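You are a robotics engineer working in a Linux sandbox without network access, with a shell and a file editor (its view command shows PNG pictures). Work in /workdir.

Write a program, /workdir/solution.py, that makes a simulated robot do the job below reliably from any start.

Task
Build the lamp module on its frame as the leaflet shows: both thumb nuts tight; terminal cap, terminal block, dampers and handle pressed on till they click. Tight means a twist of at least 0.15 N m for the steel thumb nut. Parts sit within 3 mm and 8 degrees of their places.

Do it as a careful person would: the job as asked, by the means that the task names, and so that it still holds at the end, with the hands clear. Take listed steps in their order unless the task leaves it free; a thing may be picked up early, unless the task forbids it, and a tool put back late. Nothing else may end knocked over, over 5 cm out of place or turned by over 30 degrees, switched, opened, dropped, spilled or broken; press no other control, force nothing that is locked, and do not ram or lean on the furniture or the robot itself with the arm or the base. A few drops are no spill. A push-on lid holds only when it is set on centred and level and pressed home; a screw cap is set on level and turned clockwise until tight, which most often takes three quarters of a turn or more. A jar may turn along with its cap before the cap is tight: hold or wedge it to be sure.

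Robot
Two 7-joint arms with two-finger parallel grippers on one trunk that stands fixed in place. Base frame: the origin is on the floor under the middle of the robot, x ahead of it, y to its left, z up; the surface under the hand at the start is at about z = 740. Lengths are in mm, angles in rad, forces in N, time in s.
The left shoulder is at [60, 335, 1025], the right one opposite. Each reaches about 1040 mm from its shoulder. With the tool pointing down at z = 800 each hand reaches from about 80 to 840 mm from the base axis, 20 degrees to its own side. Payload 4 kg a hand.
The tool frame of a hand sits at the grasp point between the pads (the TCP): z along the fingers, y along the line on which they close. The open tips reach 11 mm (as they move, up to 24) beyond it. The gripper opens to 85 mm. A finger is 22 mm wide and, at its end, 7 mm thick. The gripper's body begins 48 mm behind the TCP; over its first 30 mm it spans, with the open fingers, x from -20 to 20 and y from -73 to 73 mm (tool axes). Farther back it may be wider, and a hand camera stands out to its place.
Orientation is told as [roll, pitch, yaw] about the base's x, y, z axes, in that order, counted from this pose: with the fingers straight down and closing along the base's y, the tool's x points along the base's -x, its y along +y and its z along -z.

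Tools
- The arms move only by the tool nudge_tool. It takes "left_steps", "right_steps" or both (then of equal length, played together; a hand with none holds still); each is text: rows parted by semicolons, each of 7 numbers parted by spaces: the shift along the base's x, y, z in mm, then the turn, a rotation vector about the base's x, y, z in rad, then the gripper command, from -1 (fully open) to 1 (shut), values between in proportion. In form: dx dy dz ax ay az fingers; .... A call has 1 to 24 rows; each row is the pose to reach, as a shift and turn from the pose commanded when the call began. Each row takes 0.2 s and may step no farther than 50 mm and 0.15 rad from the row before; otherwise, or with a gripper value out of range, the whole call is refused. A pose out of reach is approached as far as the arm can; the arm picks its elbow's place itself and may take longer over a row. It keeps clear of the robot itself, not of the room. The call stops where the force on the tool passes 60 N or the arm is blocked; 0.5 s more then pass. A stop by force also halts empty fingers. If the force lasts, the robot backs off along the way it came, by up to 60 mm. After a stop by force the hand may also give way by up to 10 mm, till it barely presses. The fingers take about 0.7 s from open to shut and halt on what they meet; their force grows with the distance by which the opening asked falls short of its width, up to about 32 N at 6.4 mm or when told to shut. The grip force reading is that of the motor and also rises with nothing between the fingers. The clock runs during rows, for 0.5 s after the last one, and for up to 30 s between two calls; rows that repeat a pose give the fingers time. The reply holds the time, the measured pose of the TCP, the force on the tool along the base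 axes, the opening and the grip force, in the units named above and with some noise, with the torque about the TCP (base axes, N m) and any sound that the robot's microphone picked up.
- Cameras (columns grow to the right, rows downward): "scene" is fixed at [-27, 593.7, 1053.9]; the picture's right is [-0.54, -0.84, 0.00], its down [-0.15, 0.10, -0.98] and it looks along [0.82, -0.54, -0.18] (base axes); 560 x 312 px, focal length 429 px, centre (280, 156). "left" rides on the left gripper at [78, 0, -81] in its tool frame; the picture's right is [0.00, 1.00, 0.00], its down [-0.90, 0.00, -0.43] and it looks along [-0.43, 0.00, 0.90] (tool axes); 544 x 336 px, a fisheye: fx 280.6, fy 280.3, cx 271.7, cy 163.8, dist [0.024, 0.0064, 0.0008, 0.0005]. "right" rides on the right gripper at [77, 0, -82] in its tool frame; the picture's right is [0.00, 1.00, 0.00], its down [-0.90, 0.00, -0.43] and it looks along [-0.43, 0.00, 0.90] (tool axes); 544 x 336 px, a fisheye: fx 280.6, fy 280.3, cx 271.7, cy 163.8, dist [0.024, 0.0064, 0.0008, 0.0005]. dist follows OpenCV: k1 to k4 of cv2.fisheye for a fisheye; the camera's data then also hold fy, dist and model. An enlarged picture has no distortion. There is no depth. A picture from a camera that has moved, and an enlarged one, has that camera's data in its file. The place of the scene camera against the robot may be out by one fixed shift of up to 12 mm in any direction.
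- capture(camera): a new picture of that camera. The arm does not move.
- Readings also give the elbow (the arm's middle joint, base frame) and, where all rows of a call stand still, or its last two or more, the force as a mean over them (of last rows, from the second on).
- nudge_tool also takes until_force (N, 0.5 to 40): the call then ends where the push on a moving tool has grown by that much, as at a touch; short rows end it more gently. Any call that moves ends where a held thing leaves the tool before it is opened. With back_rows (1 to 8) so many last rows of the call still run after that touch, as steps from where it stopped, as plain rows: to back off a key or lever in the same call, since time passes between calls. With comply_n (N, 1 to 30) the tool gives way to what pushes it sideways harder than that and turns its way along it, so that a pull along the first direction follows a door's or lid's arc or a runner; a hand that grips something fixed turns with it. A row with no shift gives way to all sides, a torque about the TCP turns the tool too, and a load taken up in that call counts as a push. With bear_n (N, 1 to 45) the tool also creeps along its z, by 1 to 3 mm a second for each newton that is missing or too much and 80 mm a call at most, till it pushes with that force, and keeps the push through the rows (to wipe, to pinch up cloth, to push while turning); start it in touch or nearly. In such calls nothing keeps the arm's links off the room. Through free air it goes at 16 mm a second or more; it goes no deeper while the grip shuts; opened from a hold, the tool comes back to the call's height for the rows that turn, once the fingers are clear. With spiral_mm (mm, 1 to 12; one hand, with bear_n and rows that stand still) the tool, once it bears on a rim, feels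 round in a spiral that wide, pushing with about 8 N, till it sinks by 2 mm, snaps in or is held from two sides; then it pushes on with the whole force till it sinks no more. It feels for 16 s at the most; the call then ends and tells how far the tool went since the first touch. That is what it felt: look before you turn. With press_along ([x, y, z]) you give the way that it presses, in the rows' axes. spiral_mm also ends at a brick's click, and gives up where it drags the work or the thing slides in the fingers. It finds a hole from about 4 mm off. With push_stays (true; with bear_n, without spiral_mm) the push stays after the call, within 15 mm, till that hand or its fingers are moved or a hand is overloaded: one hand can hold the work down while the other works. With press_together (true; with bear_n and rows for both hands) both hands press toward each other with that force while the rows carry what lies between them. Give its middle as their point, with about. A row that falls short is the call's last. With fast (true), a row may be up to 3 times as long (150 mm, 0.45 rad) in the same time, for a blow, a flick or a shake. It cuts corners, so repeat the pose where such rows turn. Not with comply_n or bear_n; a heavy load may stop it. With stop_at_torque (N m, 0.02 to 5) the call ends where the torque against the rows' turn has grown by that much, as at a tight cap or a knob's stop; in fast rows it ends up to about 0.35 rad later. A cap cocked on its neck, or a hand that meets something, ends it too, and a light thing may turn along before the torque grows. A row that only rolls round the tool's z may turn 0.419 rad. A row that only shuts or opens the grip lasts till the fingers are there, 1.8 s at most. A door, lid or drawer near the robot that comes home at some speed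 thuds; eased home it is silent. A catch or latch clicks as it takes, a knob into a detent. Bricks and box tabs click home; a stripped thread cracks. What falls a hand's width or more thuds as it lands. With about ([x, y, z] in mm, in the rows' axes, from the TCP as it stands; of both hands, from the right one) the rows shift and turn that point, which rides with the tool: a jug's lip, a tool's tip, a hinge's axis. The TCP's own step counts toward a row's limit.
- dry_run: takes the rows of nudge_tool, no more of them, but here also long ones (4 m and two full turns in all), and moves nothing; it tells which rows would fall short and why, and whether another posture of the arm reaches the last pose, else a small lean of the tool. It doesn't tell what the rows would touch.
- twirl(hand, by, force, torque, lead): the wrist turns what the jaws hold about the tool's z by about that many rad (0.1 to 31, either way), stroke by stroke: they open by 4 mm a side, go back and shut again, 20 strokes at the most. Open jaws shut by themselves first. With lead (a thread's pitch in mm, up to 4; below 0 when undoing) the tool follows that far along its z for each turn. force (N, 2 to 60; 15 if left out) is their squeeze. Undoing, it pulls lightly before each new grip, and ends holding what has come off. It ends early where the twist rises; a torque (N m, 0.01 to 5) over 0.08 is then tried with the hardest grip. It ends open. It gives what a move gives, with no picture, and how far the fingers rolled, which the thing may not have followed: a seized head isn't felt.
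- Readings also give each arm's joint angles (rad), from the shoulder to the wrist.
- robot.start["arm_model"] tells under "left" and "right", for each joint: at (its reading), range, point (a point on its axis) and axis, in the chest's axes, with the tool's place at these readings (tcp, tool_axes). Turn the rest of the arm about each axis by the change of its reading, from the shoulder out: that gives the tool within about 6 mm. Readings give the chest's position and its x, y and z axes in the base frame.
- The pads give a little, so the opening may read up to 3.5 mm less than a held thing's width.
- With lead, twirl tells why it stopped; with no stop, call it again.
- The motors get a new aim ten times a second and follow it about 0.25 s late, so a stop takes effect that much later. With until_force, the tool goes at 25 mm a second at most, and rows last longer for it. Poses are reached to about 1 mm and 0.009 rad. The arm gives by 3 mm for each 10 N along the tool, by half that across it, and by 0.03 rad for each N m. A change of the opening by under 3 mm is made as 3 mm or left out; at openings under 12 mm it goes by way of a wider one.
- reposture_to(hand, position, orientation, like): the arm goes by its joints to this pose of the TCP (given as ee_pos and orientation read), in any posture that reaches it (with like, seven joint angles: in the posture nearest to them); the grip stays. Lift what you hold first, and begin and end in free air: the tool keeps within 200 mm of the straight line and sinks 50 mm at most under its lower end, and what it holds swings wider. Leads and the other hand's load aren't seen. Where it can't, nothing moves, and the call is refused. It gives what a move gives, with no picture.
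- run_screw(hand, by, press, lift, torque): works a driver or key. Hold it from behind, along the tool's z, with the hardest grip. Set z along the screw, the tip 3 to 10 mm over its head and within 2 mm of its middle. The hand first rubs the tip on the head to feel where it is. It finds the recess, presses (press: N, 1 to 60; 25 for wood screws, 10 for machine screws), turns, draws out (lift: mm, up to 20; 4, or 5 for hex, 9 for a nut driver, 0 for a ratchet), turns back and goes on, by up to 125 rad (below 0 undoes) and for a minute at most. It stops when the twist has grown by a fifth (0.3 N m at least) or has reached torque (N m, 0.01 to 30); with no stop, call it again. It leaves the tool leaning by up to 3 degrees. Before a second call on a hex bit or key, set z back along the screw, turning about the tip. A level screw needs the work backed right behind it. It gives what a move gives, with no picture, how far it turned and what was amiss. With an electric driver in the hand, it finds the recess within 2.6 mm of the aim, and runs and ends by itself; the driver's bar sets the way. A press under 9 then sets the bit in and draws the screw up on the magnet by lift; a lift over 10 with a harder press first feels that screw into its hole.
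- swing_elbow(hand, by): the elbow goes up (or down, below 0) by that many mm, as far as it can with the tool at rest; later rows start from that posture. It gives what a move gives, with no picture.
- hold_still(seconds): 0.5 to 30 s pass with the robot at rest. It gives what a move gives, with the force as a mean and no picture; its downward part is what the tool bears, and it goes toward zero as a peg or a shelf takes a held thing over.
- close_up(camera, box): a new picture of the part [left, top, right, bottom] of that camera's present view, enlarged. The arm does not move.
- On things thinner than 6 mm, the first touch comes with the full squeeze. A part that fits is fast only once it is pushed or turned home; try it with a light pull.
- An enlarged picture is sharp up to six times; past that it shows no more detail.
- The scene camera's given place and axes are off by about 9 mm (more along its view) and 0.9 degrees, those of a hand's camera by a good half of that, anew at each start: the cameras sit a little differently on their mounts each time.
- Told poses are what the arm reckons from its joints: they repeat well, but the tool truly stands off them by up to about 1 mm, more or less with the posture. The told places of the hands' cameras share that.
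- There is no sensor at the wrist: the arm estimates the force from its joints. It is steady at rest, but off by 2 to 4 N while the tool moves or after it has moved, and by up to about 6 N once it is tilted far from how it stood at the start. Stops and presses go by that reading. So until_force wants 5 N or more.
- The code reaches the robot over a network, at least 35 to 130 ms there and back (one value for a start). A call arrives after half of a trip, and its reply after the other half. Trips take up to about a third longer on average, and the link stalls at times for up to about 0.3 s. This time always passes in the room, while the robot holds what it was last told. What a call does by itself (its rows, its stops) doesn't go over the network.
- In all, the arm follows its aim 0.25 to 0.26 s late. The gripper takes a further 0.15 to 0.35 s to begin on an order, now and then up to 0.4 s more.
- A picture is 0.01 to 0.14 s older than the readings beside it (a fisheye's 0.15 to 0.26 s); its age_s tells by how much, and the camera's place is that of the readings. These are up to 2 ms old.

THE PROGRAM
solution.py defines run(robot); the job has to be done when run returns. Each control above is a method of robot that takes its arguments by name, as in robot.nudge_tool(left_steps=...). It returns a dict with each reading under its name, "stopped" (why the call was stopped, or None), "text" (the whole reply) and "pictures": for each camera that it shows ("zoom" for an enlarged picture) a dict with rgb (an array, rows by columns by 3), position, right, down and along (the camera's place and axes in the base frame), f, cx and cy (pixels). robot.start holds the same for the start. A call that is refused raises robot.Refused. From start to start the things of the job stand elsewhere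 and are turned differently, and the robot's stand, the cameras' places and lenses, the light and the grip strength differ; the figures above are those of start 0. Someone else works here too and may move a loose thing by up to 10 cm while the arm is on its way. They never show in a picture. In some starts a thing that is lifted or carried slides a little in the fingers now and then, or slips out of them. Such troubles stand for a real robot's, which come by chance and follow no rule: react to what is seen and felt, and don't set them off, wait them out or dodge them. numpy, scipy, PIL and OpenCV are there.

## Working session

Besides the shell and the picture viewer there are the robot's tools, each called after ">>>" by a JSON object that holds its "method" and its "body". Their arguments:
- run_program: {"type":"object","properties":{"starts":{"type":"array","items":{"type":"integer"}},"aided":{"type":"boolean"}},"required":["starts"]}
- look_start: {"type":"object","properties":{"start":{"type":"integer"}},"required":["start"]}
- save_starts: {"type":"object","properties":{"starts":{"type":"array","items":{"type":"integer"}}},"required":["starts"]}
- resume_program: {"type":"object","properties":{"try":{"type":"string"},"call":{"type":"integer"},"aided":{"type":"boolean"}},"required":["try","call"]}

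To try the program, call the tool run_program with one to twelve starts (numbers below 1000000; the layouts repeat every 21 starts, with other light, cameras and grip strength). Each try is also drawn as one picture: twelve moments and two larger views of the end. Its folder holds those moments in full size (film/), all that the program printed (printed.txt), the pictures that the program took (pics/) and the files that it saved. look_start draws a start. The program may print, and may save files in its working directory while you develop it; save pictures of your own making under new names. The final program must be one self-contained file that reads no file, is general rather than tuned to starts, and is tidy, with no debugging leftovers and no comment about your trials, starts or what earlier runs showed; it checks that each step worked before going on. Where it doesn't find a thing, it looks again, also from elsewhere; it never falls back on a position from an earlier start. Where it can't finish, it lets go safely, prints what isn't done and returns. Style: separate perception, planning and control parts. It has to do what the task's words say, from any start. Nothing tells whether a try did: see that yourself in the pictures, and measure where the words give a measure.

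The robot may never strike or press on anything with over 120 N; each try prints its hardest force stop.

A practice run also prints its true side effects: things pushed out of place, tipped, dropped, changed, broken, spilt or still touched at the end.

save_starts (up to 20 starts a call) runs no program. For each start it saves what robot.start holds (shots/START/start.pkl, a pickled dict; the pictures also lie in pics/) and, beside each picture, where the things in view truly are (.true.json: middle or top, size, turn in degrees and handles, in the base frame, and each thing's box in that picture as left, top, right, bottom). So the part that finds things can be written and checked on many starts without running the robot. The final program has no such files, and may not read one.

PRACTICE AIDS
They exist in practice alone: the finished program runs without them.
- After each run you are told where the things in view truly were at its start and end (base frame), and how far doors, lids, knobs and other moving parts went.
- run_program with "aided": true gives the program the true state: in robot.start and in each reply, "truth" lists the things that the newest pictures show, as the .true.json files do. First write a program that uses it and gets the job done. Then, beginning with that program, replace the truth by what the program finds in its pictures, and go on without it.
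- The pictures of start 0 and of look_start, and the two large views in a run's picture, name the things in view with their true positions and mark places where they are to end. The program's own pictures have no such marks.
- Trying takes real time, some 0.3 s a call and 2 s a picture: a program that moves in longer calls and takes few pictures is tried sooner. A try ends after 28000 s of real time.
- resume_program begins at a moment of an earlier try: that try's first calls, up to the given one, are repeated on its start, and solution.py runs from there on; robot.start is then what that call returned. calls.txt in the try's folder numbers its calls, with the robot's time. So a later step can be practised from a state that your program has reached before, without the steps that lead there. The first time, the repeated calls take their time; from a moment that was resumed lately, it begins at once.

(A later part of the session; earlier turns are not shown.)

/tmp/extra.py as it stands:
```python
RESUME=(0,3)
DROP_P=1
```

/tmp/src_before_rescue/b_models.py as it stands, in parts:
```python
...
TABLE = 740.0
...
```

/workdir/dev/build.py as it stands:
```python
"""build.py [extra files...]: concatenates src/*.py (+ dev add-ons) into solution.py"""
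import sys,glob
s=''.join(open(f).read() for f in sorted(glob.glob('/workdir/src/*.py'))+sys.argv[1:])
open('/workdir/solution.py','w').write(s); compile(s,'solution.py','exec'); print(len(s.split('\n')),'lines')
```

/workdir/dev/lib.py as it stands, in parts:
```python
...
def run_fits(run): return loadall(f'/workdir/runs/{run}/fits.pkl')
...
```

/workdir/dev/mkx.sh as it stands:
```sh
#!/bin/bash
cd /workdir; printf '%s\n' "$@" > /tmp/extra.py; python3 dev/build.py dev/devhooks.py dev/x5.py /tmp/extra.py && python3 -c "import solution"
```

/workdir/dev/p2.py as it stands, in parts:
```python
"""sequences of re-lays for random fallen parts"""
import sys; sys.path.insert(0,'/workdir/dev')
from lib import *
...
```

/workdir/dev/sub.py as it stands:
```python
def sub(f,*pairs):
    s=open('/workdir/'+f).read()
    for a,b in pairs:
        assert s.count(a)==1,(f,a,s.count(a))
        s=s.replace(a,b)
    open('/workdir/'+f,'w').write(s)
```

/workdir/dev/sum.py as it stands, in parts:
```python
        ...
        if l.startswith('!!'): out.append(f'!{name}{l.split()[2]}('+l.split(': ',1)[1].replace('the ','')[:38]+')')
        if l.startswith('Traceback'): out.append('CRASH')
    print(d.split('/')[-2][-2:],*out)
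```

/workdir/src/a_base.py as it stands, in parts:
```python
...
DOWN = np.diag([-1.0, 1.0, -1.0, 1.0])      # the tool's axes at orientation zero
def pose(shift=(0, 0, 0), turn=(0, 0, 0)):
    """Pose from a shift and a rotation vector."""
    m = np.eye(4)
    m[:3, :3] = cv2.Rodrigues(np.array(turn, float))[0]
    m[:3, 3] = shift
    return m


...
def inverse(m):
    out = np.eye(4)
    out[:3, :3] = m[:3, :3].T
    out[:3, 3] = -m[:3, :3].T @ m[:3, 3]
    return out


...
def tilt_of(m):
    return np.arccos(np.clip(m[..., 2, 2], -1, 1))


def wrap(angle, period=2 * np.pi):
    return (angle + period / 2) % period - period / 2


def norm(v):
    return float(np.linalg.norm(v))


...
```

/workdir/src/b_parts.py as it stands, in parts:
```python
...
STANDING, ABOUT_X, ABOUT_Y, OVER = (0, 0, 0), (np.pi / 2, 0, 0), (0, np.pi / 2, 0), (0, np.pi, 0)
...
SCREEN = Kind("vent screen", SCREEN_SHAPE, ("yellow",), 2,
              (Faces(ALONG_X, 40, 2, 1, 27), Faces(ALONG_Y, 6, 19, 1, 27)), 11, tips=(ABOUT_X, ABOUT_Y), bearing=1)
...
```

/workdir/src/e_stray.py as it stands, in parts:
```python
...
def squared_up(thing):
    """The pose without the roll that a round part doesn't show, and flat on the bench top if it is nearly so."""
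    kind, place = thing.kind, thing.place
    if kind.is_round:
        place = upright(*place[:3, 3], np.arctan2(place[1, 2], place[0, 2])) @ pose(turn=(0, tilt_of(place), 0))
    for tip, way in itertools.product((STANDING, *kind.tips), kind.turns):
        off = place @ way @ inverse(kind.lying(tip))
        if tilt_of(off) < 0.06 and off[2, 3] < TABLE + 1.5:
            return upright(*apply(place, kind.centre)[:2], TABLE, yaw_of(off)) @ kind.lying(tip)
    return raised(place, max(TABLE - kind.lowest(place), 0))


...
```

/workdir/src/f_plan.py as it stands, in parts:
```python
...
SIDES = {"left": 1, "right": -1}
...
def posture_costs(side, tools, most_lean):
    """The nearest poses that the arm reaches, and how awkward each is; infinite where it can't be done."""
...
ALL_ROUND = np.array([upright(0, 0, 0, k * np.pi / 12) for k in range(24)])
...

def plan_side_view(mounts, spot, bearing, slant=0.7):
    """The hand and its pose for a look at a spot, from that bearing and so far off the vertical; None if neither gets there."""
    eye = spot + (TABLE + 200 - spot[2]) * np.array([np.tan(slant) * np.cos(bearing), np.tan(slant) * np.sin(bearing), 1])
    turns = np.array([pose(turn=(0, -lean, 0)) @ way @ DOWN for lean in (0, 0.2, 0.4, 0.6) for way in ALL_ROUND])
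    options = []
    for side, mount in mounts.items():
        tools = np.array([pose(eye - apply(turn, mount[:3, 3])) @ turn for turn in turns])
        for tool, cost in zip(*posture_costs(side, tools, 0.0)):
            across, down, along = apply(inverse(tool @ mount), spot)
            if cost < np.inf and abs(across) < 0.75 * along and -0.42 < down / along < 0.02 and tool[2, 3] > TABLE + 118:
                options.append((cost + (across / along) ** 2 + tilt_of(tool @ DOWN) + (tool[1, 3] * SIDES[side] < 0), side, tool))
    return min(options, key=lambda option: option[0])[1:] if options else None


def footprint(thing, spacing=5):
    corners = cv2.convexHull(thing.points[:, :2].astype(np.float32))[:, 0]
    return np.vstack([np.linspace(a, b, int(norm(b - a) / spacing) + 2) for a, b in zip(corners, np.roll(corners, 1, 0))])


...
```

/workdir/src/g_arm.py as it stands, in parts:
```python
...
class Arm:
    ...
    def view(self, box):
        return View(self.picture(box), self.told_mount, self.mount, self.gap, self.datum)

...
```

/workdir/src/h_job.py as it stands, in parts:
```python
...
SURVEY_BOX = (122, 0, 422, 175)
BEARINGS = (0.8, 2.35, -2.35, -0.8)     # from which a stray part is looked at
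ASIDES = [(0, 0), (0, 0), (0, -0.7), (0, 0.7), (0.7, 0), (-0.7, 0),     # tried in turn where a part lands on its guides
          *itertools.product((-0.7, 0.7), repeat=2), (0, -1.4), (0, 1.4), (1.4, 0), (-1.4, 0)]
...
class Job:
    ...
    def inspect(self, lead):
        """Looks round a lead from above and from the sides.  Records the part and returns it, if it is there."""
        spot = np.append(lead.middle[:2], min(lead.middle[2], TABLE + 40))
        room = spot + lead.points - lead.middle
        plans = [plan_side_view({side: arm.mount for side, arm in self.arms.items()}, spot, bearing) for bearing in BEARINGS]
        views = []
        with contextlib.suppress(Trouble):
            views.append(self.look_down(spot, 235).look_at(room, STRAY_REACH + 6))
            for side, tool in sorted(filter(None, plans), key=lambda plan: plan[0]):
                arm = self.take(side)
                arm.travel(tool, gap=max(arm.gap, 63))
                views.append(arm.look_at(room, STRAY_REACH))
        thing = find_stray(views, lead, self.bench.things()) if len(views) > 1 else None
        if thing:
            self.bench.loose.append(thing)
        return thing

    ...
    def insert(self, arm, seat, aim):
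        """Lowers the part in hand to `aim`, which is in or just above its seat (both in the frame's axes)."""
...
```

```bash
cd /workdir && cat > /tmp/e.py <<'E'
import sys; sys.path.insert(0,'/workdir/dev')
from sub import sub
s=open('/workdir/src/f_plan.py').read()
a=s.index('def plan_side_view('); b=s.index('def footprint(')
s=s[:a]+'''def plan_side_views(mounts, spot):
    """Hands with their poses for slanting looks at a spot, from up to four sides."""
    turns = np.array([pose(turn=(0, -lean, 0)) @ way @ DOWN for lean in (0, 0.2, 0.4, 0.6) for way in ALL_ROUND])
    options = []
    for (side, mount), bearing, slant in itertools.product(mounts.items(), np.arange(24) * np.pi / 12, (0.75, 0.6, 0.45)):
        sight = -(TABLE + 205 - spot[2]) * np.array([np.tan(slant) * np.cos(bearing), np.tan(slant) * np.sin(bearing), 1])
        tools = turns.copy()
        tools[:, :3, 3] = spot - sight - turns[:, :3, :3] @ mount[:3, 3]
        across, down, along = (sight @ (tools @ mount)[:, :3, :3]).T
        costs = posture_costs(side, tools, 0.0)[1] + (across / along) ** 2 + tilt_of(tools @ DOWN) + 12 * (0.75 - slant)
        costs[(np.abs(across) > 0.7 * along) | (np.abs(down / along + 0.2) > 0.2) | (tools[:, 2, 3] < TABLE + 118)] = np.inf
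        options.append((costs.min() + (spot[1] * SIDES[side] < -100), bearing, side, tools[costs.argmin()]))
    chosen = []
    for cost, bearing, side, tool in sorted(options, key=lambda option: option[0]):
        if cost < np.inf and all(abs(wrap(bearing - other[1])) > 1.2 for other in chosen):
            chosen.append((side, bearing, tool))
    return [(side, tool) for side, _, tool in sorted(chosen[:4], key=lambda view: view[:2])]


'''+s[b:]
open('/workdir/src/f_plan.py','w').write(s)
sub('src/h_job.py',
('''BEARINGS = (0.8, 2.35, -2.35, -0.8)     # from which a stray part is looked at
''',''),
('''        plans = [plan_side_view({side: arm.mount for side, arm in self.arms.items()}, spot, bearing) for bearing in BEARINGS]
''',''),
('''sorted(filter(None, plans), key=lambda plan: plan[0]):''','''plan_side_views({side: arm.mount for side, arm in self.arms.items()}, spot):'''))
sub('src/e_stray.py',
('''    """The pose without the roll that a round part doesn't show, and flat on the bench top if it is nearly so."""
    kind, place = thing.kind, thing.place
''','''    """The handiest of the poses that look alike, and flat on the bench top if it is nearly so."""
    kind, place = thing.kind, thing.place
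    if kind is SCREEN and place[2, 2] < 0:
        place = place @ pose(2 * kind.centre, OVER)
'''))
E
python3 /tmp/e.py; cat > /tmp/c.py <<'E'
exec(open('/workdir/dev/lib.py').read())
f=run_fits('020_start46')[5]; n,tool,cam,gap=f['views'][0]; m=inverse(tool)@cam
for x in (520,640,760,860):
    t0=time.time()
    for y in (-300,-150,0,150,267,380):
        s=np.array([x,y,750.]); o=[]
        for side,t in plan_side_views(dict(left=m,right=m),s):
            d=(t@m)[:3,3]-s; o.append('%s%.0f/%.0f'%(side[0],np.degrees(np.arctan2(d[1],d[0])),np.degrees(np.arctan2(norm(d[:2]),d[2]))))
        print(x,y,*o,end=' | ')
    print(round(time.time()-t0,1))
E
OMP_NUM_THREADS=1 python3 /tmp/c.py
```

```text
520 -300 r75/34 r150/43 r-135/34 r-60/26 | 520 -150 l-105/34 l-30/26 r105/43 r180/43 | 520 0 l-165/43 l-90/34 r45/26 r120/43 | 520 150 l-165/43 l-90/34 r45/26 r120/43 | 520 267 l60/34 l-165/43 l-90/34 | 520 380 l60/34 l135/43 l-150/43 l-75/34 | 0.3
640 -300 r75/34 r150/43 r-135/34 r-60/26 | 640 -150 r105/43 r180/43 r-105/26 r-30/26 | 640 0 l-165/43 l-90/34 r45/26 r120/43 | 640 150 l-165/43 l-90/34 r120/34 | 640 267 l60/34 l-165/43 l-90/34 | 640 380 l60/34 l-165/43 l-75/34 | 0.3
760 -300 r75/26 r150/43 r-135/34 r-60/26 | 760 -150 r105/34 r180/43 r-105/26 | 760 0 l-165/43 r120/43 | 760 150 l120/26 l-165/43 l-90/34 | 760 267 l120/26 l-165/43 l-90/34 | 760 380 l105/34 l-165/43 l-90/34 | 0.3
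860 -300 r150/43 r-135/34 | 860 -150 r150/43 r-135/34 | 860 0 l-165/43 r120/26 | 860 150 l120/26 l-165/43 | 860 267 l120/26 l-165/43 | 860 380 l120/26 l-165/43 | 0.3
```

```bash
cd /workdir && dev/mkx.sh "DROP_P=0.5" "DROP_STEPS=range(2,14)"
```

```text
2241 lines
```

>>> {"method": "run_program", "body": {"starts": [48,49,51,52,54,55], "aided": true}}

```text
start 48: the program ran to its end; ended at 7538 s after 4060 calls; force stops 0; side effects: relamp handle on the floor; picture: runs/021_start48/film.png
truly, at the start (base frame, mm): lamp frame middle [707.0, 63.0, 759.0], turned -63.0 degrees; front glass middle [550.0, 134.0, 745.0], turned -107.0 degrees; vent screen middle [753.0, -89.0, 762.0], turned 0.0 degrees; vent screen middle [753.0, -124.0, 762.0], turned 0.0 degrees; reflector lamp middle [683.0, 212.0, 768.0], turned -81.0 degrees; clamp plate middle [708.0, 368.0, 747.0], turned -57.0 degrees; air duct middle [753.0, -162.0, 764.0], turned 0.0 degrees; hour counter card middle [753.0, -199.0, 762.0], turned 0.0 degrees; steel thumb nut middle [696.0, 275.0, 755.0], turned -76.0 degrees; blue damper middle [647.0, -127.0, 748.0], turned -70.0 degrees; steel thumb nut middle [542.0, 246.0, 755.0], turned -115.0 degrees; blue damper middle [671.0, -73.0, 748.0], turned -68.0 degrees; terminal cap middle [792.0, 198.0, 748.0], turned -80.0 degrees; terminal block middle [573.0, -33.0, 752.0], turned -98.0 degrees; lamp handle middle [560.0, -201.0, 759.0], turned -105.0 degrees; slotted parts holder middle [753.0, -144.0, 748.0], turned -90.0 degrees
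truly, at the end (base frame, mm): lamp frame middle [672.0, 55.0, 759.0], turned -81.0 degrees; front glass middle [672.0, 59.0, 751.0], turned -81.0 degrees; vent screen middle [707.0, 64.0, 760.0], turned -81.0 degrees; vent screen middle [637.0, 53.0, 760.0], turned -81.0 degrees; reflector lamp middle [672.0, 59.0, 788.0], turned -81.0 degrees; clamp plate middle [672.0, 59.0, 774.0], turned -81.0 degrees; air duct middle [680.0, 3.0, 762.0], turned 9.0 degrees; hour counter card middle [664.0, -19.0, 760.0], turned 9.0 degrees; steel thumb nut middle [666.0, 96.0, 789.0], turned -57.0 degrees; blue damper middle [694.0, 117.0, 754.0], turned -152.0 degrees; steel thumb nut middle [644.0, 85.0, 784.0], turned -102.0 degrees; blue damper middle [689.0, -68.0, 747.0], turned -72.0 degrees; terminal cap middle [672.0, 59.0, 816.0], turned -176.0 degrees; terminal block middle [536.0, -36.0, 752.0], turned 135.0 degrees; lamp handle middle [212.0, -168.0, 6.0], turned 106.0 degrees; slotted parts holder middle [752.0, -144.0, 748.0], turned -90.0 degrees
Trouble: dropped on purpose.
Trouble: the fingers did not close on the clamp plate.
Trouble: dropped on purpose.
Trouble: dropped on purpose.
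Trouble: no way is found to take the thumb nut.
Trouble: no way is found to take the thumb nut.
Trouble: no way is found to take the thumb nut.
GIVEN UP thumb nut
Trouble: dropped on purpose.
Trouble: no way is found to take the terminal block.
Trouble: the terminal block has not stayed where it was put.
Trouble: no way is found to take the terminal block.
GIVEN UP terminal block
Trouble: dropped on purpose.
Trouble: the damper is not seen in the hand.
Trouble: the damper is not seen in the hand.
Trouble: the damper is not seen in the hand.
GIVEN UP damper
Trouble: dropped on purpose.
Trouble: no handle is seen.
Trouble: no handle is seen.
Trouble: no handle is seen.
GIVEN UP handle
The lamp module is built.

start 49: the program ran to its end; ended at 5514 s after 3106 calls; force stops 0; side effects: none; picture: runs/021_start49/film.png
truly, at the start (base frame, mm): lamp frame middle [699.0, 52.0, 759.0], turned -122.0 degrees; front glass middle [551.0, 143.0, 745.0], turned -101.0 degrees; vent screen middle [798.0, -175.0, 762.0], turned -25.0 degrees; vent screen middle [783.0, -207.0, 762.0], turned -25.0 degrees; reflector lamp middle [714.0, 229.0, 768.0], turned -94.0 degrees; clamp plate middle [769.0, 358.0, 747.0], turned -109.0 degrees; air duct middle [767.0, -241.0, 764.0], turned -25.0 degrees; hour counter card middle [751.0, -275.0, 762.0], turned -25.0 degrees; steel thumb nut middle [555.0, 216.0, 755.0], turned -89.0 degrees; blue damper middle [547.0, -113.0, 748.0], turned -103.0 degrees; steel thumb nut middle [559.0, 280.0, 755.0], turned -108.0 degrees; blue damper middle [654.0, -82.0, 748.0], turned -83.0 degrees; terminal cap middle [847.0, 103.0, 748.0], turned -110.0 degrees; terminal block middle [723.0, -90.0, 752.0], turned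 -71.0 degrees; lamp handle middle [600.0, -192.0, 759.0], turned -112.0 degrees; slotted parts holder middle [775.0, -225.0, 748.0], turned -115.0 degrees
truly, at the end (base frame, mm): lamp frame middle [667.0, 47.0, 759.0], turned -104.0 degrees; front glass middle [668.0, 50.0, 751.0], turned -104.0 degrees; vent screen middle [633.0, 59.0, 760.0], turned -104.0 degrees; reflector lamp middle [667.0, 50.0, 788.0], turned -104.0 degrees; clamp plate middle [667.0, 50.0, 774.0], turned 76.0 degrees; air duct middle [520.0, 10.0, 756.0], turned 0.0 degrees; hour counter card middle [630.0, -19.0, 760.0], turned -14.0 degrees; steel thumb nut middle [684.0, -29.0, 758.0], turned 92.0 degrees; blue damper middle [651.0, 110.0, 754.0], turned -45.0 degrees; steel thumb nut middle [677.0, 87.0, 789.0], turned -127.0 degrees; blue damper middle [711.0, 95.0, 754.0], turned 7.0 degrees; terminal cap middle [667.0, 50.0, 816.0], turned 177.0 degrees; terminal block middle [521.0, 11.0, 784.0], turned 0.0 degrees; lamp handle middle [684.0, 118.0, 766.0], turned 76.0 degrees; slotted parts holder middle [774.0, -225.0, 748.0], turned -115.0 degrees
Trouble: dropped on purpose.
Trouble: no way is found to take the thumb nut.
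Trouble: no way is found to take the thumb nut.
Trouble: no way is found to take the thumb nut.
GIVEN UP thumb nut
Trouble: the air duct does not go into its seat.
Trouble: the air duct does not go into its seat.
Trouble: no air duct is seen.
Trouble: no air duct is seen.
GIVEN UP air duct
Trouble: dropped on purpose.
Trouble: the right hand was stopped: stopped in row 5 (right hand): the force on the tool changed by as much as was asked; the commanded pose now lies on the row's line, as far along as the tool got.
Trouble: the right hand was stopped: stopped in row 5 (right hand): the force on the tool changed by as much as was asked; the commanded pose now lies on the row's line, as far along as the tool got.
Trouble: the right hand was stopped: stopped in row 6 (right hand): the force on the tool changed by as much as was asked; the commanded pose now lies on the row's line, as far along as the tool got.
GIVEN UP terminal block
Trouble: dropped on purpose.
Trouble: dropped on purpose.
The lamp module is built.

start 51: the program ran to its end; ended at 2662 s after 1832 calls; force stops 0; side effects: none; picture: runs/021_start51/film.png
truly, at the start (base frame, mm): lamp frame middle [680.0, 38.0, 759.0], turned -63.0 degrees; front glass middle [548.0, 205.0, 745.0], turned -74.0 degrees; vent screen middle [742.0, -174.0, 762.0], turned 0.0 degrees; vent screen middle [742.0, -209.0, 762.0], turned 0.0 degrees; reflector lamp middle [744.0, 204.0, 768.0], turned -95.0 degrees; clamp plate middle [796.0, 357.0, 747.0], turned -108.0 degrees; air duct middle [741.0, -247.0, 764.0], turned 0.0 degrees; hour counter card middle [741.0, -284.0, 762.0], turned 0.0 degrees; steel thumb nut middle [579.0, 273.0, 755.0], turned -91.0 degrees; blue damper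 middle [563.0, -88.0, 748.0], turned -92.0 degrees; steel thumb nut middle [690.0, 338.0, 755.0], turned -68.0 degrees; blue damper middle [605.0, -196.0, 748.0], turned -82.0 degrees; terminal cap middle [822.0, 230.0, 748.0], turned -82.0 degrees; terminal block middle [676.0, -131.0, 752.0], turned -97.0 degrees; lamp handle middle [603.0, -256.0, 759.0], turned -96.0 degrees; slotted parts holder middle [742.0, -229.0, 748.0], turned -90.0 degrees
truly, at the end (base frame, mm): lamp frame middle [665.0, 46.0, 759.0], turned -81.0 degrees; front glass middle [664.0, 49.0, 751.0], turned -81.0 degrees; vent screen middle [629.0, 44.0, 760.0], turned -82.0 degrees; vent screen middle [699.0, 54.0, 760.0], turned -81.0 degrees; reflector lamp middle [664.0, 49.0, 788.0], turned -81.0 degrees; clamp plate middle [664.0, 49.0, 774.0], turned 98.0 degrees; air duct middle [672.0, -6.0, 762.0], turned 9.0 degrees; hour counter card middle [656.0, -29.0, 760.0], turned -171.0 degrees; steel thumb nut middle [670.0, 12.0, 789.0], turned -173.0 degrees; blue damper middle [687.0, 107.0, 754.0], turned -133.0 degrees; steel thumb nut middle [659.0, 87.0, 789.0], turned -59.0 degrees; blue damper middle [626.0, 98.0, 754.0], turned -117.0 degrees; terminal cap middle [664.0, 49.0, 816.0], turned 131.0 degrees; terminal block middle [696.0, -23.0, 758.0], turned -81.0 degrees; lamp handle middle [654.0, 118.0, 766.0], turned -81.0 degrees; slotted parts holder middle [741.0, -229.0, 748.0], turned -90.0 degrees
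Trouble: dropped on purpose.
Trouble: dropped on purpose.
Trouble: dropped on purpose.
Trouble: dropped on purpose.
Trouble: dropped on purpose.
Trouble: dropped on purpose.
Trouble: the right hand was stopped: stopped in row 3 (right hand): the held thing left the tool; the commanded pose is now the measured one.
Trouble: dropped on purpose.
Trouble: dropped on purpose.
The lamp module is built.

start 52: the program ran to its end; ended at 2284 s after 1459 calls; force stops 0; side effects: none; picture: runs/021_start52/film.png
truly, at the start (base frame, mm): lamp frame middle [668.0, 26.0, 759.0], turned -114.0 degrees; front glass middle [564.0, 192.0, 745.0], turned -63.0 degrees; vent screen middle [751.0, -125.0, 762.0], turned 24.0 degrees; vent screen middle [766.0, -156.0, 762.0], turned 24.0 degrees; reflector lamp middle [796.0, 173.0, 768.0], turned -102.0 degrees; clamp plate middle [707.0, 299.0, 747.0], turned -100.0 degrees; air duct middle [781.0, -191.0, 764.0], turned 24.0 degrees; hour counter card middle [797.0, -225.0, 762.0], turned 24.0 degrees; steel thumb nut middle [672.0, 153.0, 755.0], turned -99.0 degrees; blue damper middle [544.0, -29.0, 748.0], turned -65.0 degrees; steel thumb nut middle [606.0, 276.0, 755.0], turned -125.0 degrees; blue damper middle [558.0, -116.0, 748.0], turned -107.0 degrees; terminal cap middle [705.0, 205.0, 748.0], turned -82.0 degrees; terminal block middle [677.0, -128.0, 752.0], turned -94.0 degrees; lamp handle middle [651.0, -260.0, 759.0], turned -110.0 degrees; slotted parts holder middle [774.0, -175.0, 748.0], turned -66.0 degrees
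truly, at the end (base frame, mm): lamp frame middle [663.0, 18.0, 759.0], turned -97.0 degrees; front glass middle [663.0, 22.0, 751.0], turned -97.0 degrees; vent screen middle [628.0, 26.0, 760.0], turned 84.0 degrees; vent screen middle [698.0, 17.0, 760.0], turned 83.0 degrees; reflector lamp middle [663.0, 22.0, 788.0], turned -97.0 degrees; clamp plate middle [663.0, 21.0, 774.0], turned -97.0 degrees; air duct middle [656.0, -34.0, 762.0], turned 173.0 degrees; hour counter card middle [634.0, -52.0, 760.0], turned 173.0 degrees; steel thumb nut middle [668.0, 60.0, 789.0], turned -119.0 degrees; blue damper middle [700.0, 72.0, 754.0], turned -92.0 degrees; steel thumb nut middle [659.0, -16.0, 789.0], turned 30.0 degrees; blue damper middle [639.0, 79.0, 754.0], turned -40.0 degrees; terminal cap middle [663.0, 22.0, 816.0], turned -118.0 degrees; terminal block middle [674.0, -56.0, 758.0], turned -97.0 degrees; lamp handle middle [671.0, 91.0, 766.0], turned -97.0 degrees; slotted parts holder middle [773.0, -174.0, 748.0], turned -66.0 degrees
Trouble: dropped on purpose.
Trouble: dropped on purpose.
Trouble: dropped on purpose.
Trouble: dropped on purpose.
Trouble: dropped on purpose.
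Trouble: dropped on purpose.
The lamp module is built.

start 54: the program ran to its end; ended at 2888 s after 1921 calls; force stops 0; side effects: none; picture: runs/021_start54/film.png
truly, at the start (base frame, mm): lamp frame middle [677.0, 60.0, 759.0], turned -111.0 degrees; front glass middle [604.0, 202.0, 745.0], turned -100.0 degrees; vent screen middle [772.0, -178.0, 762.0], turned 2.0 degrees; vent screen middle [773.0, -213.0, 762.0], turned 2.0 degrees; reflector lamp middle [699.0, 223.0, 768.0], turned -101.0 degrees; clamp plate middle [730.0, 331.0, 747.0], turned -95.0 degrees; air duct middle [775.0, -251.0, 764.0], turned 2.0 degrees; hour counter card middle [776.0, -288.0, 762.0], turned 2.0 degrees; steel thumb nut middle [538.0, 238.0, 755.0], turned -89.0 degrees; blue damper middle [664.0, -168.0, 748.0], turned -120.0 degrees; steel thumb nut middle [596.0, 263.0, 755.0], turned -110.0 degrees; blue damper middle [566.0, -161.0, 748.0], turned -93.0 degrees; terminal cap middle [802.0, 240.0, 748.0], turned -121.0 degrees; terminal block middle [723.0, -110.0, 752.0], turned -77.0 degrees; lamp handle middle [550.0, -111.0, 759.0], turned -59.0 degrees; slotted parts holder middle [774.0, -233.0, 748.0], turned -88.0 degrees
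truly, at the end (base frame, mm): lamp frame middle [664.0, 58.0, 759.0], turned -99.0 degrees; front glass middle [665.0, 62.0, 751.0], turned -99.0 degrees; vent screen middle [630.0, 66.0, 760.0], turned -99.0 degrees; reflector lamp middle [665.0, 61.0, 788.0], turned -9.0 degrees; clamp plate middle [664.0, 61.0, 774.0], turned -99.0 degrees; air duct middle [657.0, 6.0, 762.0], turned 171.0 degrees; hour counter card middle [633.0, -11.0, 760.0], turned -9.0 degrees; steel thumb nut middle [671.0, 99.0, 789.0], turned -98.0 degrees; blue damper middle [704.0, 110.0, 754.0], turned -73.0 degrees; steel thumb nut middle [659.0, 24.0, 789.0], turned -76.0 degrees; blue damper middle [643.0, 119.0, 754.0], turned 3.0 degrees; terminal cap middle [665.0, 61.0, 816.0], turned -156.0 degrees; terminal block middle [673.0, -17.0, 758.0], turned -99.0 degrees; lamp handle middle [676.0, 130.0, 766.0], turned 81.0 degrees; slotted parts holder middle [774.0, -233.0, 748.0], turned -88.0 degrees
Trouble: dropped on purpose.
Trouble: dropped on purpose.
Trouble: dropped on purpose.
Trouble: dropped on purpose.
Trouble: dropped on purpose.
Trouble: the damper is not where it was.
Trouble: dropped on purpose.
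Trouble: the damper is not down in its seat.
Trouble: dropped on purpose.
The lamp module is built.

start 55: the program ran to its end; ended at 6358 s after 4254 calls; force stops 0; side effects: relamp tag on the floor; relamp handle is still touched; picture: runs/021_start55/film.png
truly, at the start (base frame, mm): lamp frame middle [745.0, 73.0, 759.0], turned -116.0 degrees; front glass middle [640.0, 216.0, 745.0], turned -78.0 degrees; vent screen middle [757.0, -83.0, 762.0], turned -6.0 degrees; vent screen middle [753.0, -118.0, 762.0], turned -6.0 degrees; reflector lamp middle [702.0, 222.0, 768.0], turned -88.0 degrees; clamp plate middle [765.0, 348.0, 747.0], turned -102.0 degrees; air duct middle [749.0, -155.0, 764.0], turned -6.0 degrees; hour counter card middle [745.0, -192.0, 762.0], turned -6.0 degrees; steel thumb nut middle [555.0, 257.0, 755.0], turned -91.0 degrees; blue damper middle [611.0, 17.0, 748.0], turned -117.0 degrees; steel thumb nut middle [644.0, 316.0, 755.0], turned -82.0 degrees; blue damper middle [612.0, -156.0, 748.0], turned -104.0 degrees; terminal cap middle [765.0, 233.0, 748.0], turned -120.0 degrees; terminal block middle [552.0, -110.0, 752.0], turned -53.0 degrees; lamp handle middle [548.0, -161.0, 759.0], turned -96.0 degrees; slotted parts holder middle [751.0, -137.0, 748.0], turned -96.0 degrees
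truly, at the end (base frame, mm): lamp frame middle [712.0, 66.0, 759.0], turned -97.0 degrees; front glass middle [712.0, 69.0, 751.0], turned 173.0 degrees; vent screen middle [747.0, 65.0, 760.0], turned -97.0 degrees; vent screen middle [677.0, 74.0, 760.0], turned -97.0 degrees; reflector lamp middle [712.0, 69.0, 788.0], turned -97.0 degrees; clamp plate middle [714.0, 70.0, 779.0], turned 85.0 degrees; air duct middle [725.0, -15.0, 759.0], turned 77.0 degrees; hour counter card middle [123.0, -264.0, 2.0], turned 9.0 degrees; steel thumb nut middle [580.0, 115.0, 755.0], turned -76.0 degrees; blue damper middle [613.0, 167.0, 747.0], turned -11.0 degrees; steel thumb nut middle [581.0, 115.0, 785.0], turned -74.0 degrees; blue damper middle [595.0, 175.0, 748.0], turned 126.0 degrees; terminal cap middle [712.0, 69.0, 816.0], turned 113.0 degrees; terminal block middle [563.0, -64.0, 752.0], turned -1.0 degrees; lamp handle middle [721.0, 139.0, 859.0], turned -98.0 degrees; lamp module leaflet middle [985.0, 69.0, 873.0], turned -100.0 degrees
 is found to take the clamp plate.
GIVEN UP clamp plate
Trouble: the frame is not where it was.
Trouble: no way is found to take the thumb nut.
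Trouble: no way is found to take the thumb nut.
Trouble: no way is found to take the thumb nut.
GIVEN UP thumb nut
Trouble: the thumb nut does not go into its seat.
Trouble: no way is found to take the thumb nut.
Trouble: no way is found to take the thumb nut.
Trouble: no way is found to take the thumb nut.
GIVEN UP thumb nut
Trouble: dropped on purpose.
Trouble: the frame is not where it was.
Trouble: the frame is not where it was.
Trouble: the frame is not where it was.
GIVEN UP air duct
Trouble: the right hand was stopped: stopped in row 6 (right hand): the force on the tool changed by as much as was asked; the commanded pose now lies on the row's line, as far along as the tool got.
Trouble: the right hand was stopped: stopped in row 6 (right hand): the force on the tool changed by as much as was asked; the commanded pose now lies on the row's line, as far along as the tool got.
Trouble: the right hand was stopped: stopped in row 6 (right hand): the force on the tool changed by as much as was asked; the commanded pose now lies on the row's line, as far along as the tool got.
Trouble: the right hand was stopped: stopped in row 6 (right hand): the force on the tool changed by as much as was asked; the commanded pose now lies on the row's line, as far along as the tool got.
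GIVEN UP terminal block
Trouble: the frame is not where it was.
Trouble: the frame is not where it was.
Trouble: the frame is not where it was.
Trouble: the frame is not where it was.
GIVEN UP hour counter card
Trouble: the frame is not where it was.
Trouble: the frame is not where it was.
Trouble: the frame is not where it was.
Trouble: the frame is not where it was.
GIVEN UP damper
Trouble: the frame is not where it was.
Trouble: the frame is not where it was.
Trouble: the right hand was stopped: stopped in row 4 (right hand): the force on the tool changed by as much as was asked; the commanded pose now lies on the row's line, as far along as the tool got.
Trouble: the frame is not where it was.
GIVEN UP damper
Trouble: the frame is not where it was.
Trouble: the frame is not where it was.
Trouble: the frame is not where it was.
Trouble: the frame is not where it was.
GIVEN UP handle
Trouble: list index out of range.
Trouble: list index out of range.
Trouble: list index out of range.
Trouble: list index out of range.
The lamp module is built.
```

```bash
cd /workdir && cat > dev/ev.py <<'E'
# ev.py run [from to]: compact event list
import re,sys
L=open(f'/workdir/runs/{sys.argv[1]}/log.txt').read().split('\n'); a,b=(int(x) for x in (sys.argv[2:4] or (0,99999))); n=0; out=[]; miss=0
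for l in L:
    m=re.search(r'#(\d+)',l)
    if m: n=int(m.group(1))
    if not a<=n<=b: continue
    s=l.strip()
    if s.startswith('MOUNT'): out.append('\nMOUNT#%d %s'%(n,re.search(r't=\d+ (.*?) \(',s).group(1)))
    elif s.startswith('DROP'): out.append('DROP#%d %s'%(n,s.split('share')[1]))
    elif s.startswith('!!'): out.append('!!#%d %s'%(n,s.split(' in ',1)[1][:70])) if 'purpose' not in s else 0
    elif s.startswith('stray'):
        r=s.split('s ',2)[2]
        if r=='None': out[-1:]=[out[-1]+'x'] if out[-1].endswith('x') else [out[-1],'x']
        else: out.append('found#%d%s'%(n,re.sub(r'array|np.float64|[() ]','',r)))
    elif s.startswith('RELAY'): out.append('RELAY#%d'%n)
    elif s.startswith('SET_DOWN'): out.append('setdown#%d'%n)
    elif s.startswith('GIVEN'): out.append('GIVENUP')
    elif s.startswith('Traceback'): out.append('CRASH')
print(' '.join(out))
E
python3 dev/ev.py 021_start48 | cut -c1-700; python3 dev/ev.py 021_start49 | cut -c1-700;  python3 dev/ev.py 021_start55 0 1500| cut -c1-700
```

```text
MOUNT#66 front glass 
MOUNT#95 lamp 
MOUNT#124 vent screen 
MOUNT#156 vent screen DROP#168  0.00 at [752. -89. 791.] found#271[752.9,-87.4,761.3],0.0 
MOUNT#271 vent screen 
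MOUNT#301 clamp plate !!#309 grip: the fingers did not close on the clamp plate found#410[710.1,451.4,747.],0.0 
MOUNT#410 clamp plate 
MOUNT#439 thumb nut DROP#451  0.00 at [543. 247. 786.] xxx found#604[543.2,247.4,755.],0.0 
MOUNT#604 thumb nut 
MOUNT#631 thumb nut DROP#644  0.76 at [642.  83. 855.] xxxxxxxxxxxxx found#959[662.5,59.2,758.5],26.0 
MOUNT#959 thumb nut RELAY#959 !!#959 relay: no way is found to take the thumb nut xxxxxxxxxxx found#1225[665.,68.4,759.2],43.0 
MOUNT#1225 thumb nut RELAY#1225 !!#1225 relay: no way is found to take the thumb nut found#1323[664.9,68.3,760.3],39.0 
MOUNT#1323 thumb nut RELAY#1323 !!#1323 relay: no way is found to take the thumb nut GIVENUP 
MOUNT#1355 terminal cap 
MOUNT#1401 air duct 
MOUNT#1428 terminal block DROP#1440  0.00 at [573. -34. 787.] xxxxxxx found#1666[1022.2,-218.1,754.3],164.0 
MOUNT#1666 terminal block RELAY#1666 !!#1666 relay: no way is found to take the terminal block found#1767[541.1,-30.7,752.],90.0 
MOUNT#1767 terminal block RELAY#1767 setdown#1784 found#1810[532.9,-35.4,752.],180.0 RELAY#1810 setdown#1828 x !!#1854 relay: the terminal block has not stayed where it was put xxxxxxxx found#2080[958.1,-56.7,763.],172.0 
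MOUNT#2080 terminal block RELAY#2080 !!#2080 relay: no way is found to take the terminal block GIVENUP 
MOUNT#2111 hour counter card 
MOUNT#2140 damper DROP#2151  -1.00 at [672. -71. 761.] x found#2270[688.8,-67.,747.5],90.0 
MOUNT#2270 damper !!#2288 see_load: the damper is not seen in the hand setdown#2291 found#2396[535.3,85.4,748.],0.0 
MOUNT#2396 damper !!#2415 see_load: the damper is not seen in the hand setdown#2418 found#2523[535.5,85.9,748.],0.0 
MOUNT#2523 damper !!#2542 see_load: the damper is not seen in the hand GIVENUP setdown#2545 found#2650[535.8,85.2,748.],0.0 
MOUNT#2650 damper 
MOUNT#2693 handle DROP#2706  0.45 at [603. -58. 860.] xxxxxxxxxxxxxxxxxxxxxxxxxxxxx 
MOUNT#3196 handle !!#3196 bring: no handle is seen xxxxxxxxxxxxxxxxxxxxxxxxxxx 
MOUNT#3648 handle !!#3648 bring: no handle is seen xxxxxxxxxxxxxxxxxxxxxxxxx 
MOUNT#4058 handle !!#4058 bring: no handle is seen GIVENUP

MOUNT#74 front glass 
MOUNT#101 lamp 
MOUNT#127 vent screen 
MOUNT#156 vent screen 
MOUNT#185 clamp plate 
MOUNT#212 thumb nut 
MOUNT#239 thumb nut DROP#252  1.00 at [658.  12. 855.] xxxxxxxxx found#503[652.3,48.5,755.9],175.0 
MOUNT#503 thumb nut RELAY#503 !!#503 relay: no way is found to take the thumb nut found#601[662.5,41.4,765.2],81.0 
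MOUNT#601 thumb nut RELAY#601 !!#601 relay: no way is found to take the thumb nut found#699[661.6,41.6,765.1],82.0 
MOUNT#699 thumb nut RELAY#699 !!#699 relay: no way is found to take the thumb nut GIVENUP 
MOUNT#731 terminal cap 
MOUNT#772 air duct !!#897 insert: the air duct does not go into its seat setdown#900 found#1009[520.1,-3.,756.],0.0 
MOUNT#1009 air duct !!#1131 insert: the air duct does not go into its seat setdown#1134 xxxxxxxxxxxxxxxxxxxxxxxxxxx 
MOUNT#1639 air duct !!#1639 bring: no air duct is seen xxxxxxxxxxxxxxxxxxxxxxxxx 
MOUNT#2098 air duct !!#2098 bring: no air duct is seen GIVENUP 
MOUNT#2130 terminal block DROP#2142  0.00 at [722. -91. 788.] xx found#2279[759.5,-128.1,748.5],91.0 
MOUNT#2279 terminal block RELAY#2279 setdown#2296 found#2319[624.6,-290.7,747.5],90.0 RELAY#2319 setdown#2335 found#2358[623.8,-289.4,752.],0.0 !!#2375 insert: the right hand was stopped: stopped in row 5 (right hand): the setdown#2378 found#2483[520.1,10.7,784.7],0.0 
MOUNT#2483 terminal block !!#2499 insert: the right hand was stopped: stopped in row 5 (right hand): the setdown#2502 found#2607[520.2,10.5,784.7],1.0 
MOUNT#2607 terminal block !!#2623 insert: the right hand was stopped: stopped in row 6 (right hand): the GIVENUP setdown#2626 
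MOUNT#2664 hour counter card 
MOUNT#2693 damper 
MOUNT#2737 damper DROP#2749  0.00 at [654. -82. 819.] found#2856[653.7,-83.2,748.],0.0 
MOUNT#2856 damper 
MOUNT#2901 handle DROP#2912  -1.00 at [ 599. -193.  773.] found#3017[601.2,-156.8,746.],90.0 
MOUNT#3017 handle RELAY#3017 setdown#3033 found#3058[594.4,-156.1,759.6],0.0

MOUNT#67 front glass 
MOUNT#98 lamp 
MOUNT#127 vent screen 
MOUNT#156 vent screen 
MOUNT#186 clamp plate DROP#200  1.00 at [711.  69. 847.] found#305[718.9,66.7,782.2],22.0 
MOUNT#305 clamp plate RELAY#305 !!#305 relay: no way is found to take the clamp plate 
MOUNT#337 clamp plate RELAY#337 !!#337 relay: no way is found to take the clamp plate 
MOUNT#370 clamp plate RELAY#370 !!#370 relay: no way is found to take the clamp plate GIVENUP 
MOUNT#403 thumb nut !!#423 insert: the frame is not where it was setdown#426 xxx found#586[704.1,73.1,753.8],62.0 
MOUNT#586 thumb nut RELAY#586 !!#586 relay: no way is found to take the thumb nut xx found#722[716.,65.7,771.2],73.0 
MOUNT#722 thumb nut RELAY#722 !!#722 relay: no way is found to take the thumb nut xx found#858[713.5,79.3,770.4],40.0 
MOUNT#858 thumb nut RELAY#858 !!#858 relay: no way is found to take the thumb nut GIVENUP x found#967[644.,315.3,755.],0.0 
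MOUNT#967 thumb nut !!#1089 insert: the thumb nut does not go into its seat setdown#1092 xxxx found#1267[723.2,72.1,757.2],119.0 
MOUNT#1267 thumb nut RELAY#1267 !!#1267 relay: no way is found to take the thumb nut x found#1384[701.1,65.9,756.6],71.0 
MOUNT#1384 thumb nut RELAY#1384 !!#1384 relay: no way is found to take the thumb nut found#1482[716.2,77.2,763.3],78.0 
MOUNT#1482 thumb nut RELAY#1482 !!#1482 relay: no way is found to take the thumb nut GIVENUP
```

```bash
cd /workdir && for d in runs/01[5-9]_* runs/02*; do grep -H -B1 "left the tool" $d/all.txt 2>/dev/null | sed -E 's/runs\/(.*)\/all.txt/\1/; s/ F=.*gap/ gap/; s/nudge //; s/\(.* hand\).*//' | cut -c1-130; done; python3 dev/sum.py 021_ | sed -E 's/![a-z]+#[0-9]+\([^)]*\)//g' | tr -s ' ' | cut -c1-420
```

```text
018_start26-#673 t=1478.5 r {} pos=[766.2, -234.5, 807.0] yaw=-1.622 gap=44.0 []
018_start26:#674 t=1480.3 r {} pos=[764.1, -232.7, 885.6] yaw=-1.621 gap=8.8 ['stopped in row 6 
019_start56-#93 t=131.7 r {} pos=[738.9, -183.2, 799.8] yaw=-2.8 gap=4.8 []
019_start56:#94 t=133.0 r {} pos=[738.9, -183.3, 869.5] yaw=-2.799 gap=0.0 ['stopped in row 4 
020_start45-#221 t=291.3 l hold_ {'seconds': 0.5} pos=[690.4, 198.1, 798.3] yaw=3.117 gap=18.0 []
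020_start45:#223 t=292.9 l {} pos=[690.4, 197.6, 812.4] yaw=3.117 gap=4.8 ['stopped in row 5 
021_start51-#1239 t=1772.0 r hold_ {'seconds': 0.5} pos=[639.5, -125.1, 867.7] yaw=-0.271 gap=21.1 []
021_start51:#1241 t=1773.1 r {} pos=[640.2, -124.3, 853.7] yaw=-0.255 gap=0.0 ['heard: thud', 'stopped in row 3 
48 scre:RETRY#151 p25 p14 
49 p20 duct#791 slid[-0.8 0.3 0.05] duct#799 slid[-2.5 -0.2 0.14] duct:RETRY#804++ duct#822 slid[1.0 0.1 -0.03]++++++++++ duct:RETRY#1039++++++++++++ bloc:RETRY#2380 bloc:RETRY#2504 bloc:RETRY#2628 p15 damp#2870 slid[0.5 -1.0 -0.03] p13 hand#3032 slid[-1.8 1.2 0.03] p22
51 scre#336 slid[-0.2 3.5 0.00] p14 duct#1048 slid[-1.0 0.2 0.03] duct:RETRY#1053 p28 p18 p21 p26
52 scre:RETRY#273 nut#650 slid[-1.4 2.0 -0.01] p24 p19 p23 p24 p19
54 glas:RETRY#98++ p19 duct#817 slid[-0.5 0.9 0.03] duct#862 slid[-1.3 0.2 0.04] duct:RETRY#873++++ duct#905 slid[-0.9 -2.0 0.07]+++++ p24 card:RETRY#1298 p28 p3 pNONE hand:RETRY#1898 p21
55 glas#83 slid[-1.0 2.2 0.05] scre#171 slid[-1.1 1.5 0.00] nut:RETRY#996++++++++++++ + p18 duct#1696 slid[-1.2 -0.4 0.04] duct:RETRY#1702 duct:RETRY#1829 bloc#2396 slid[-0.1 3.1 -0.03] 
```

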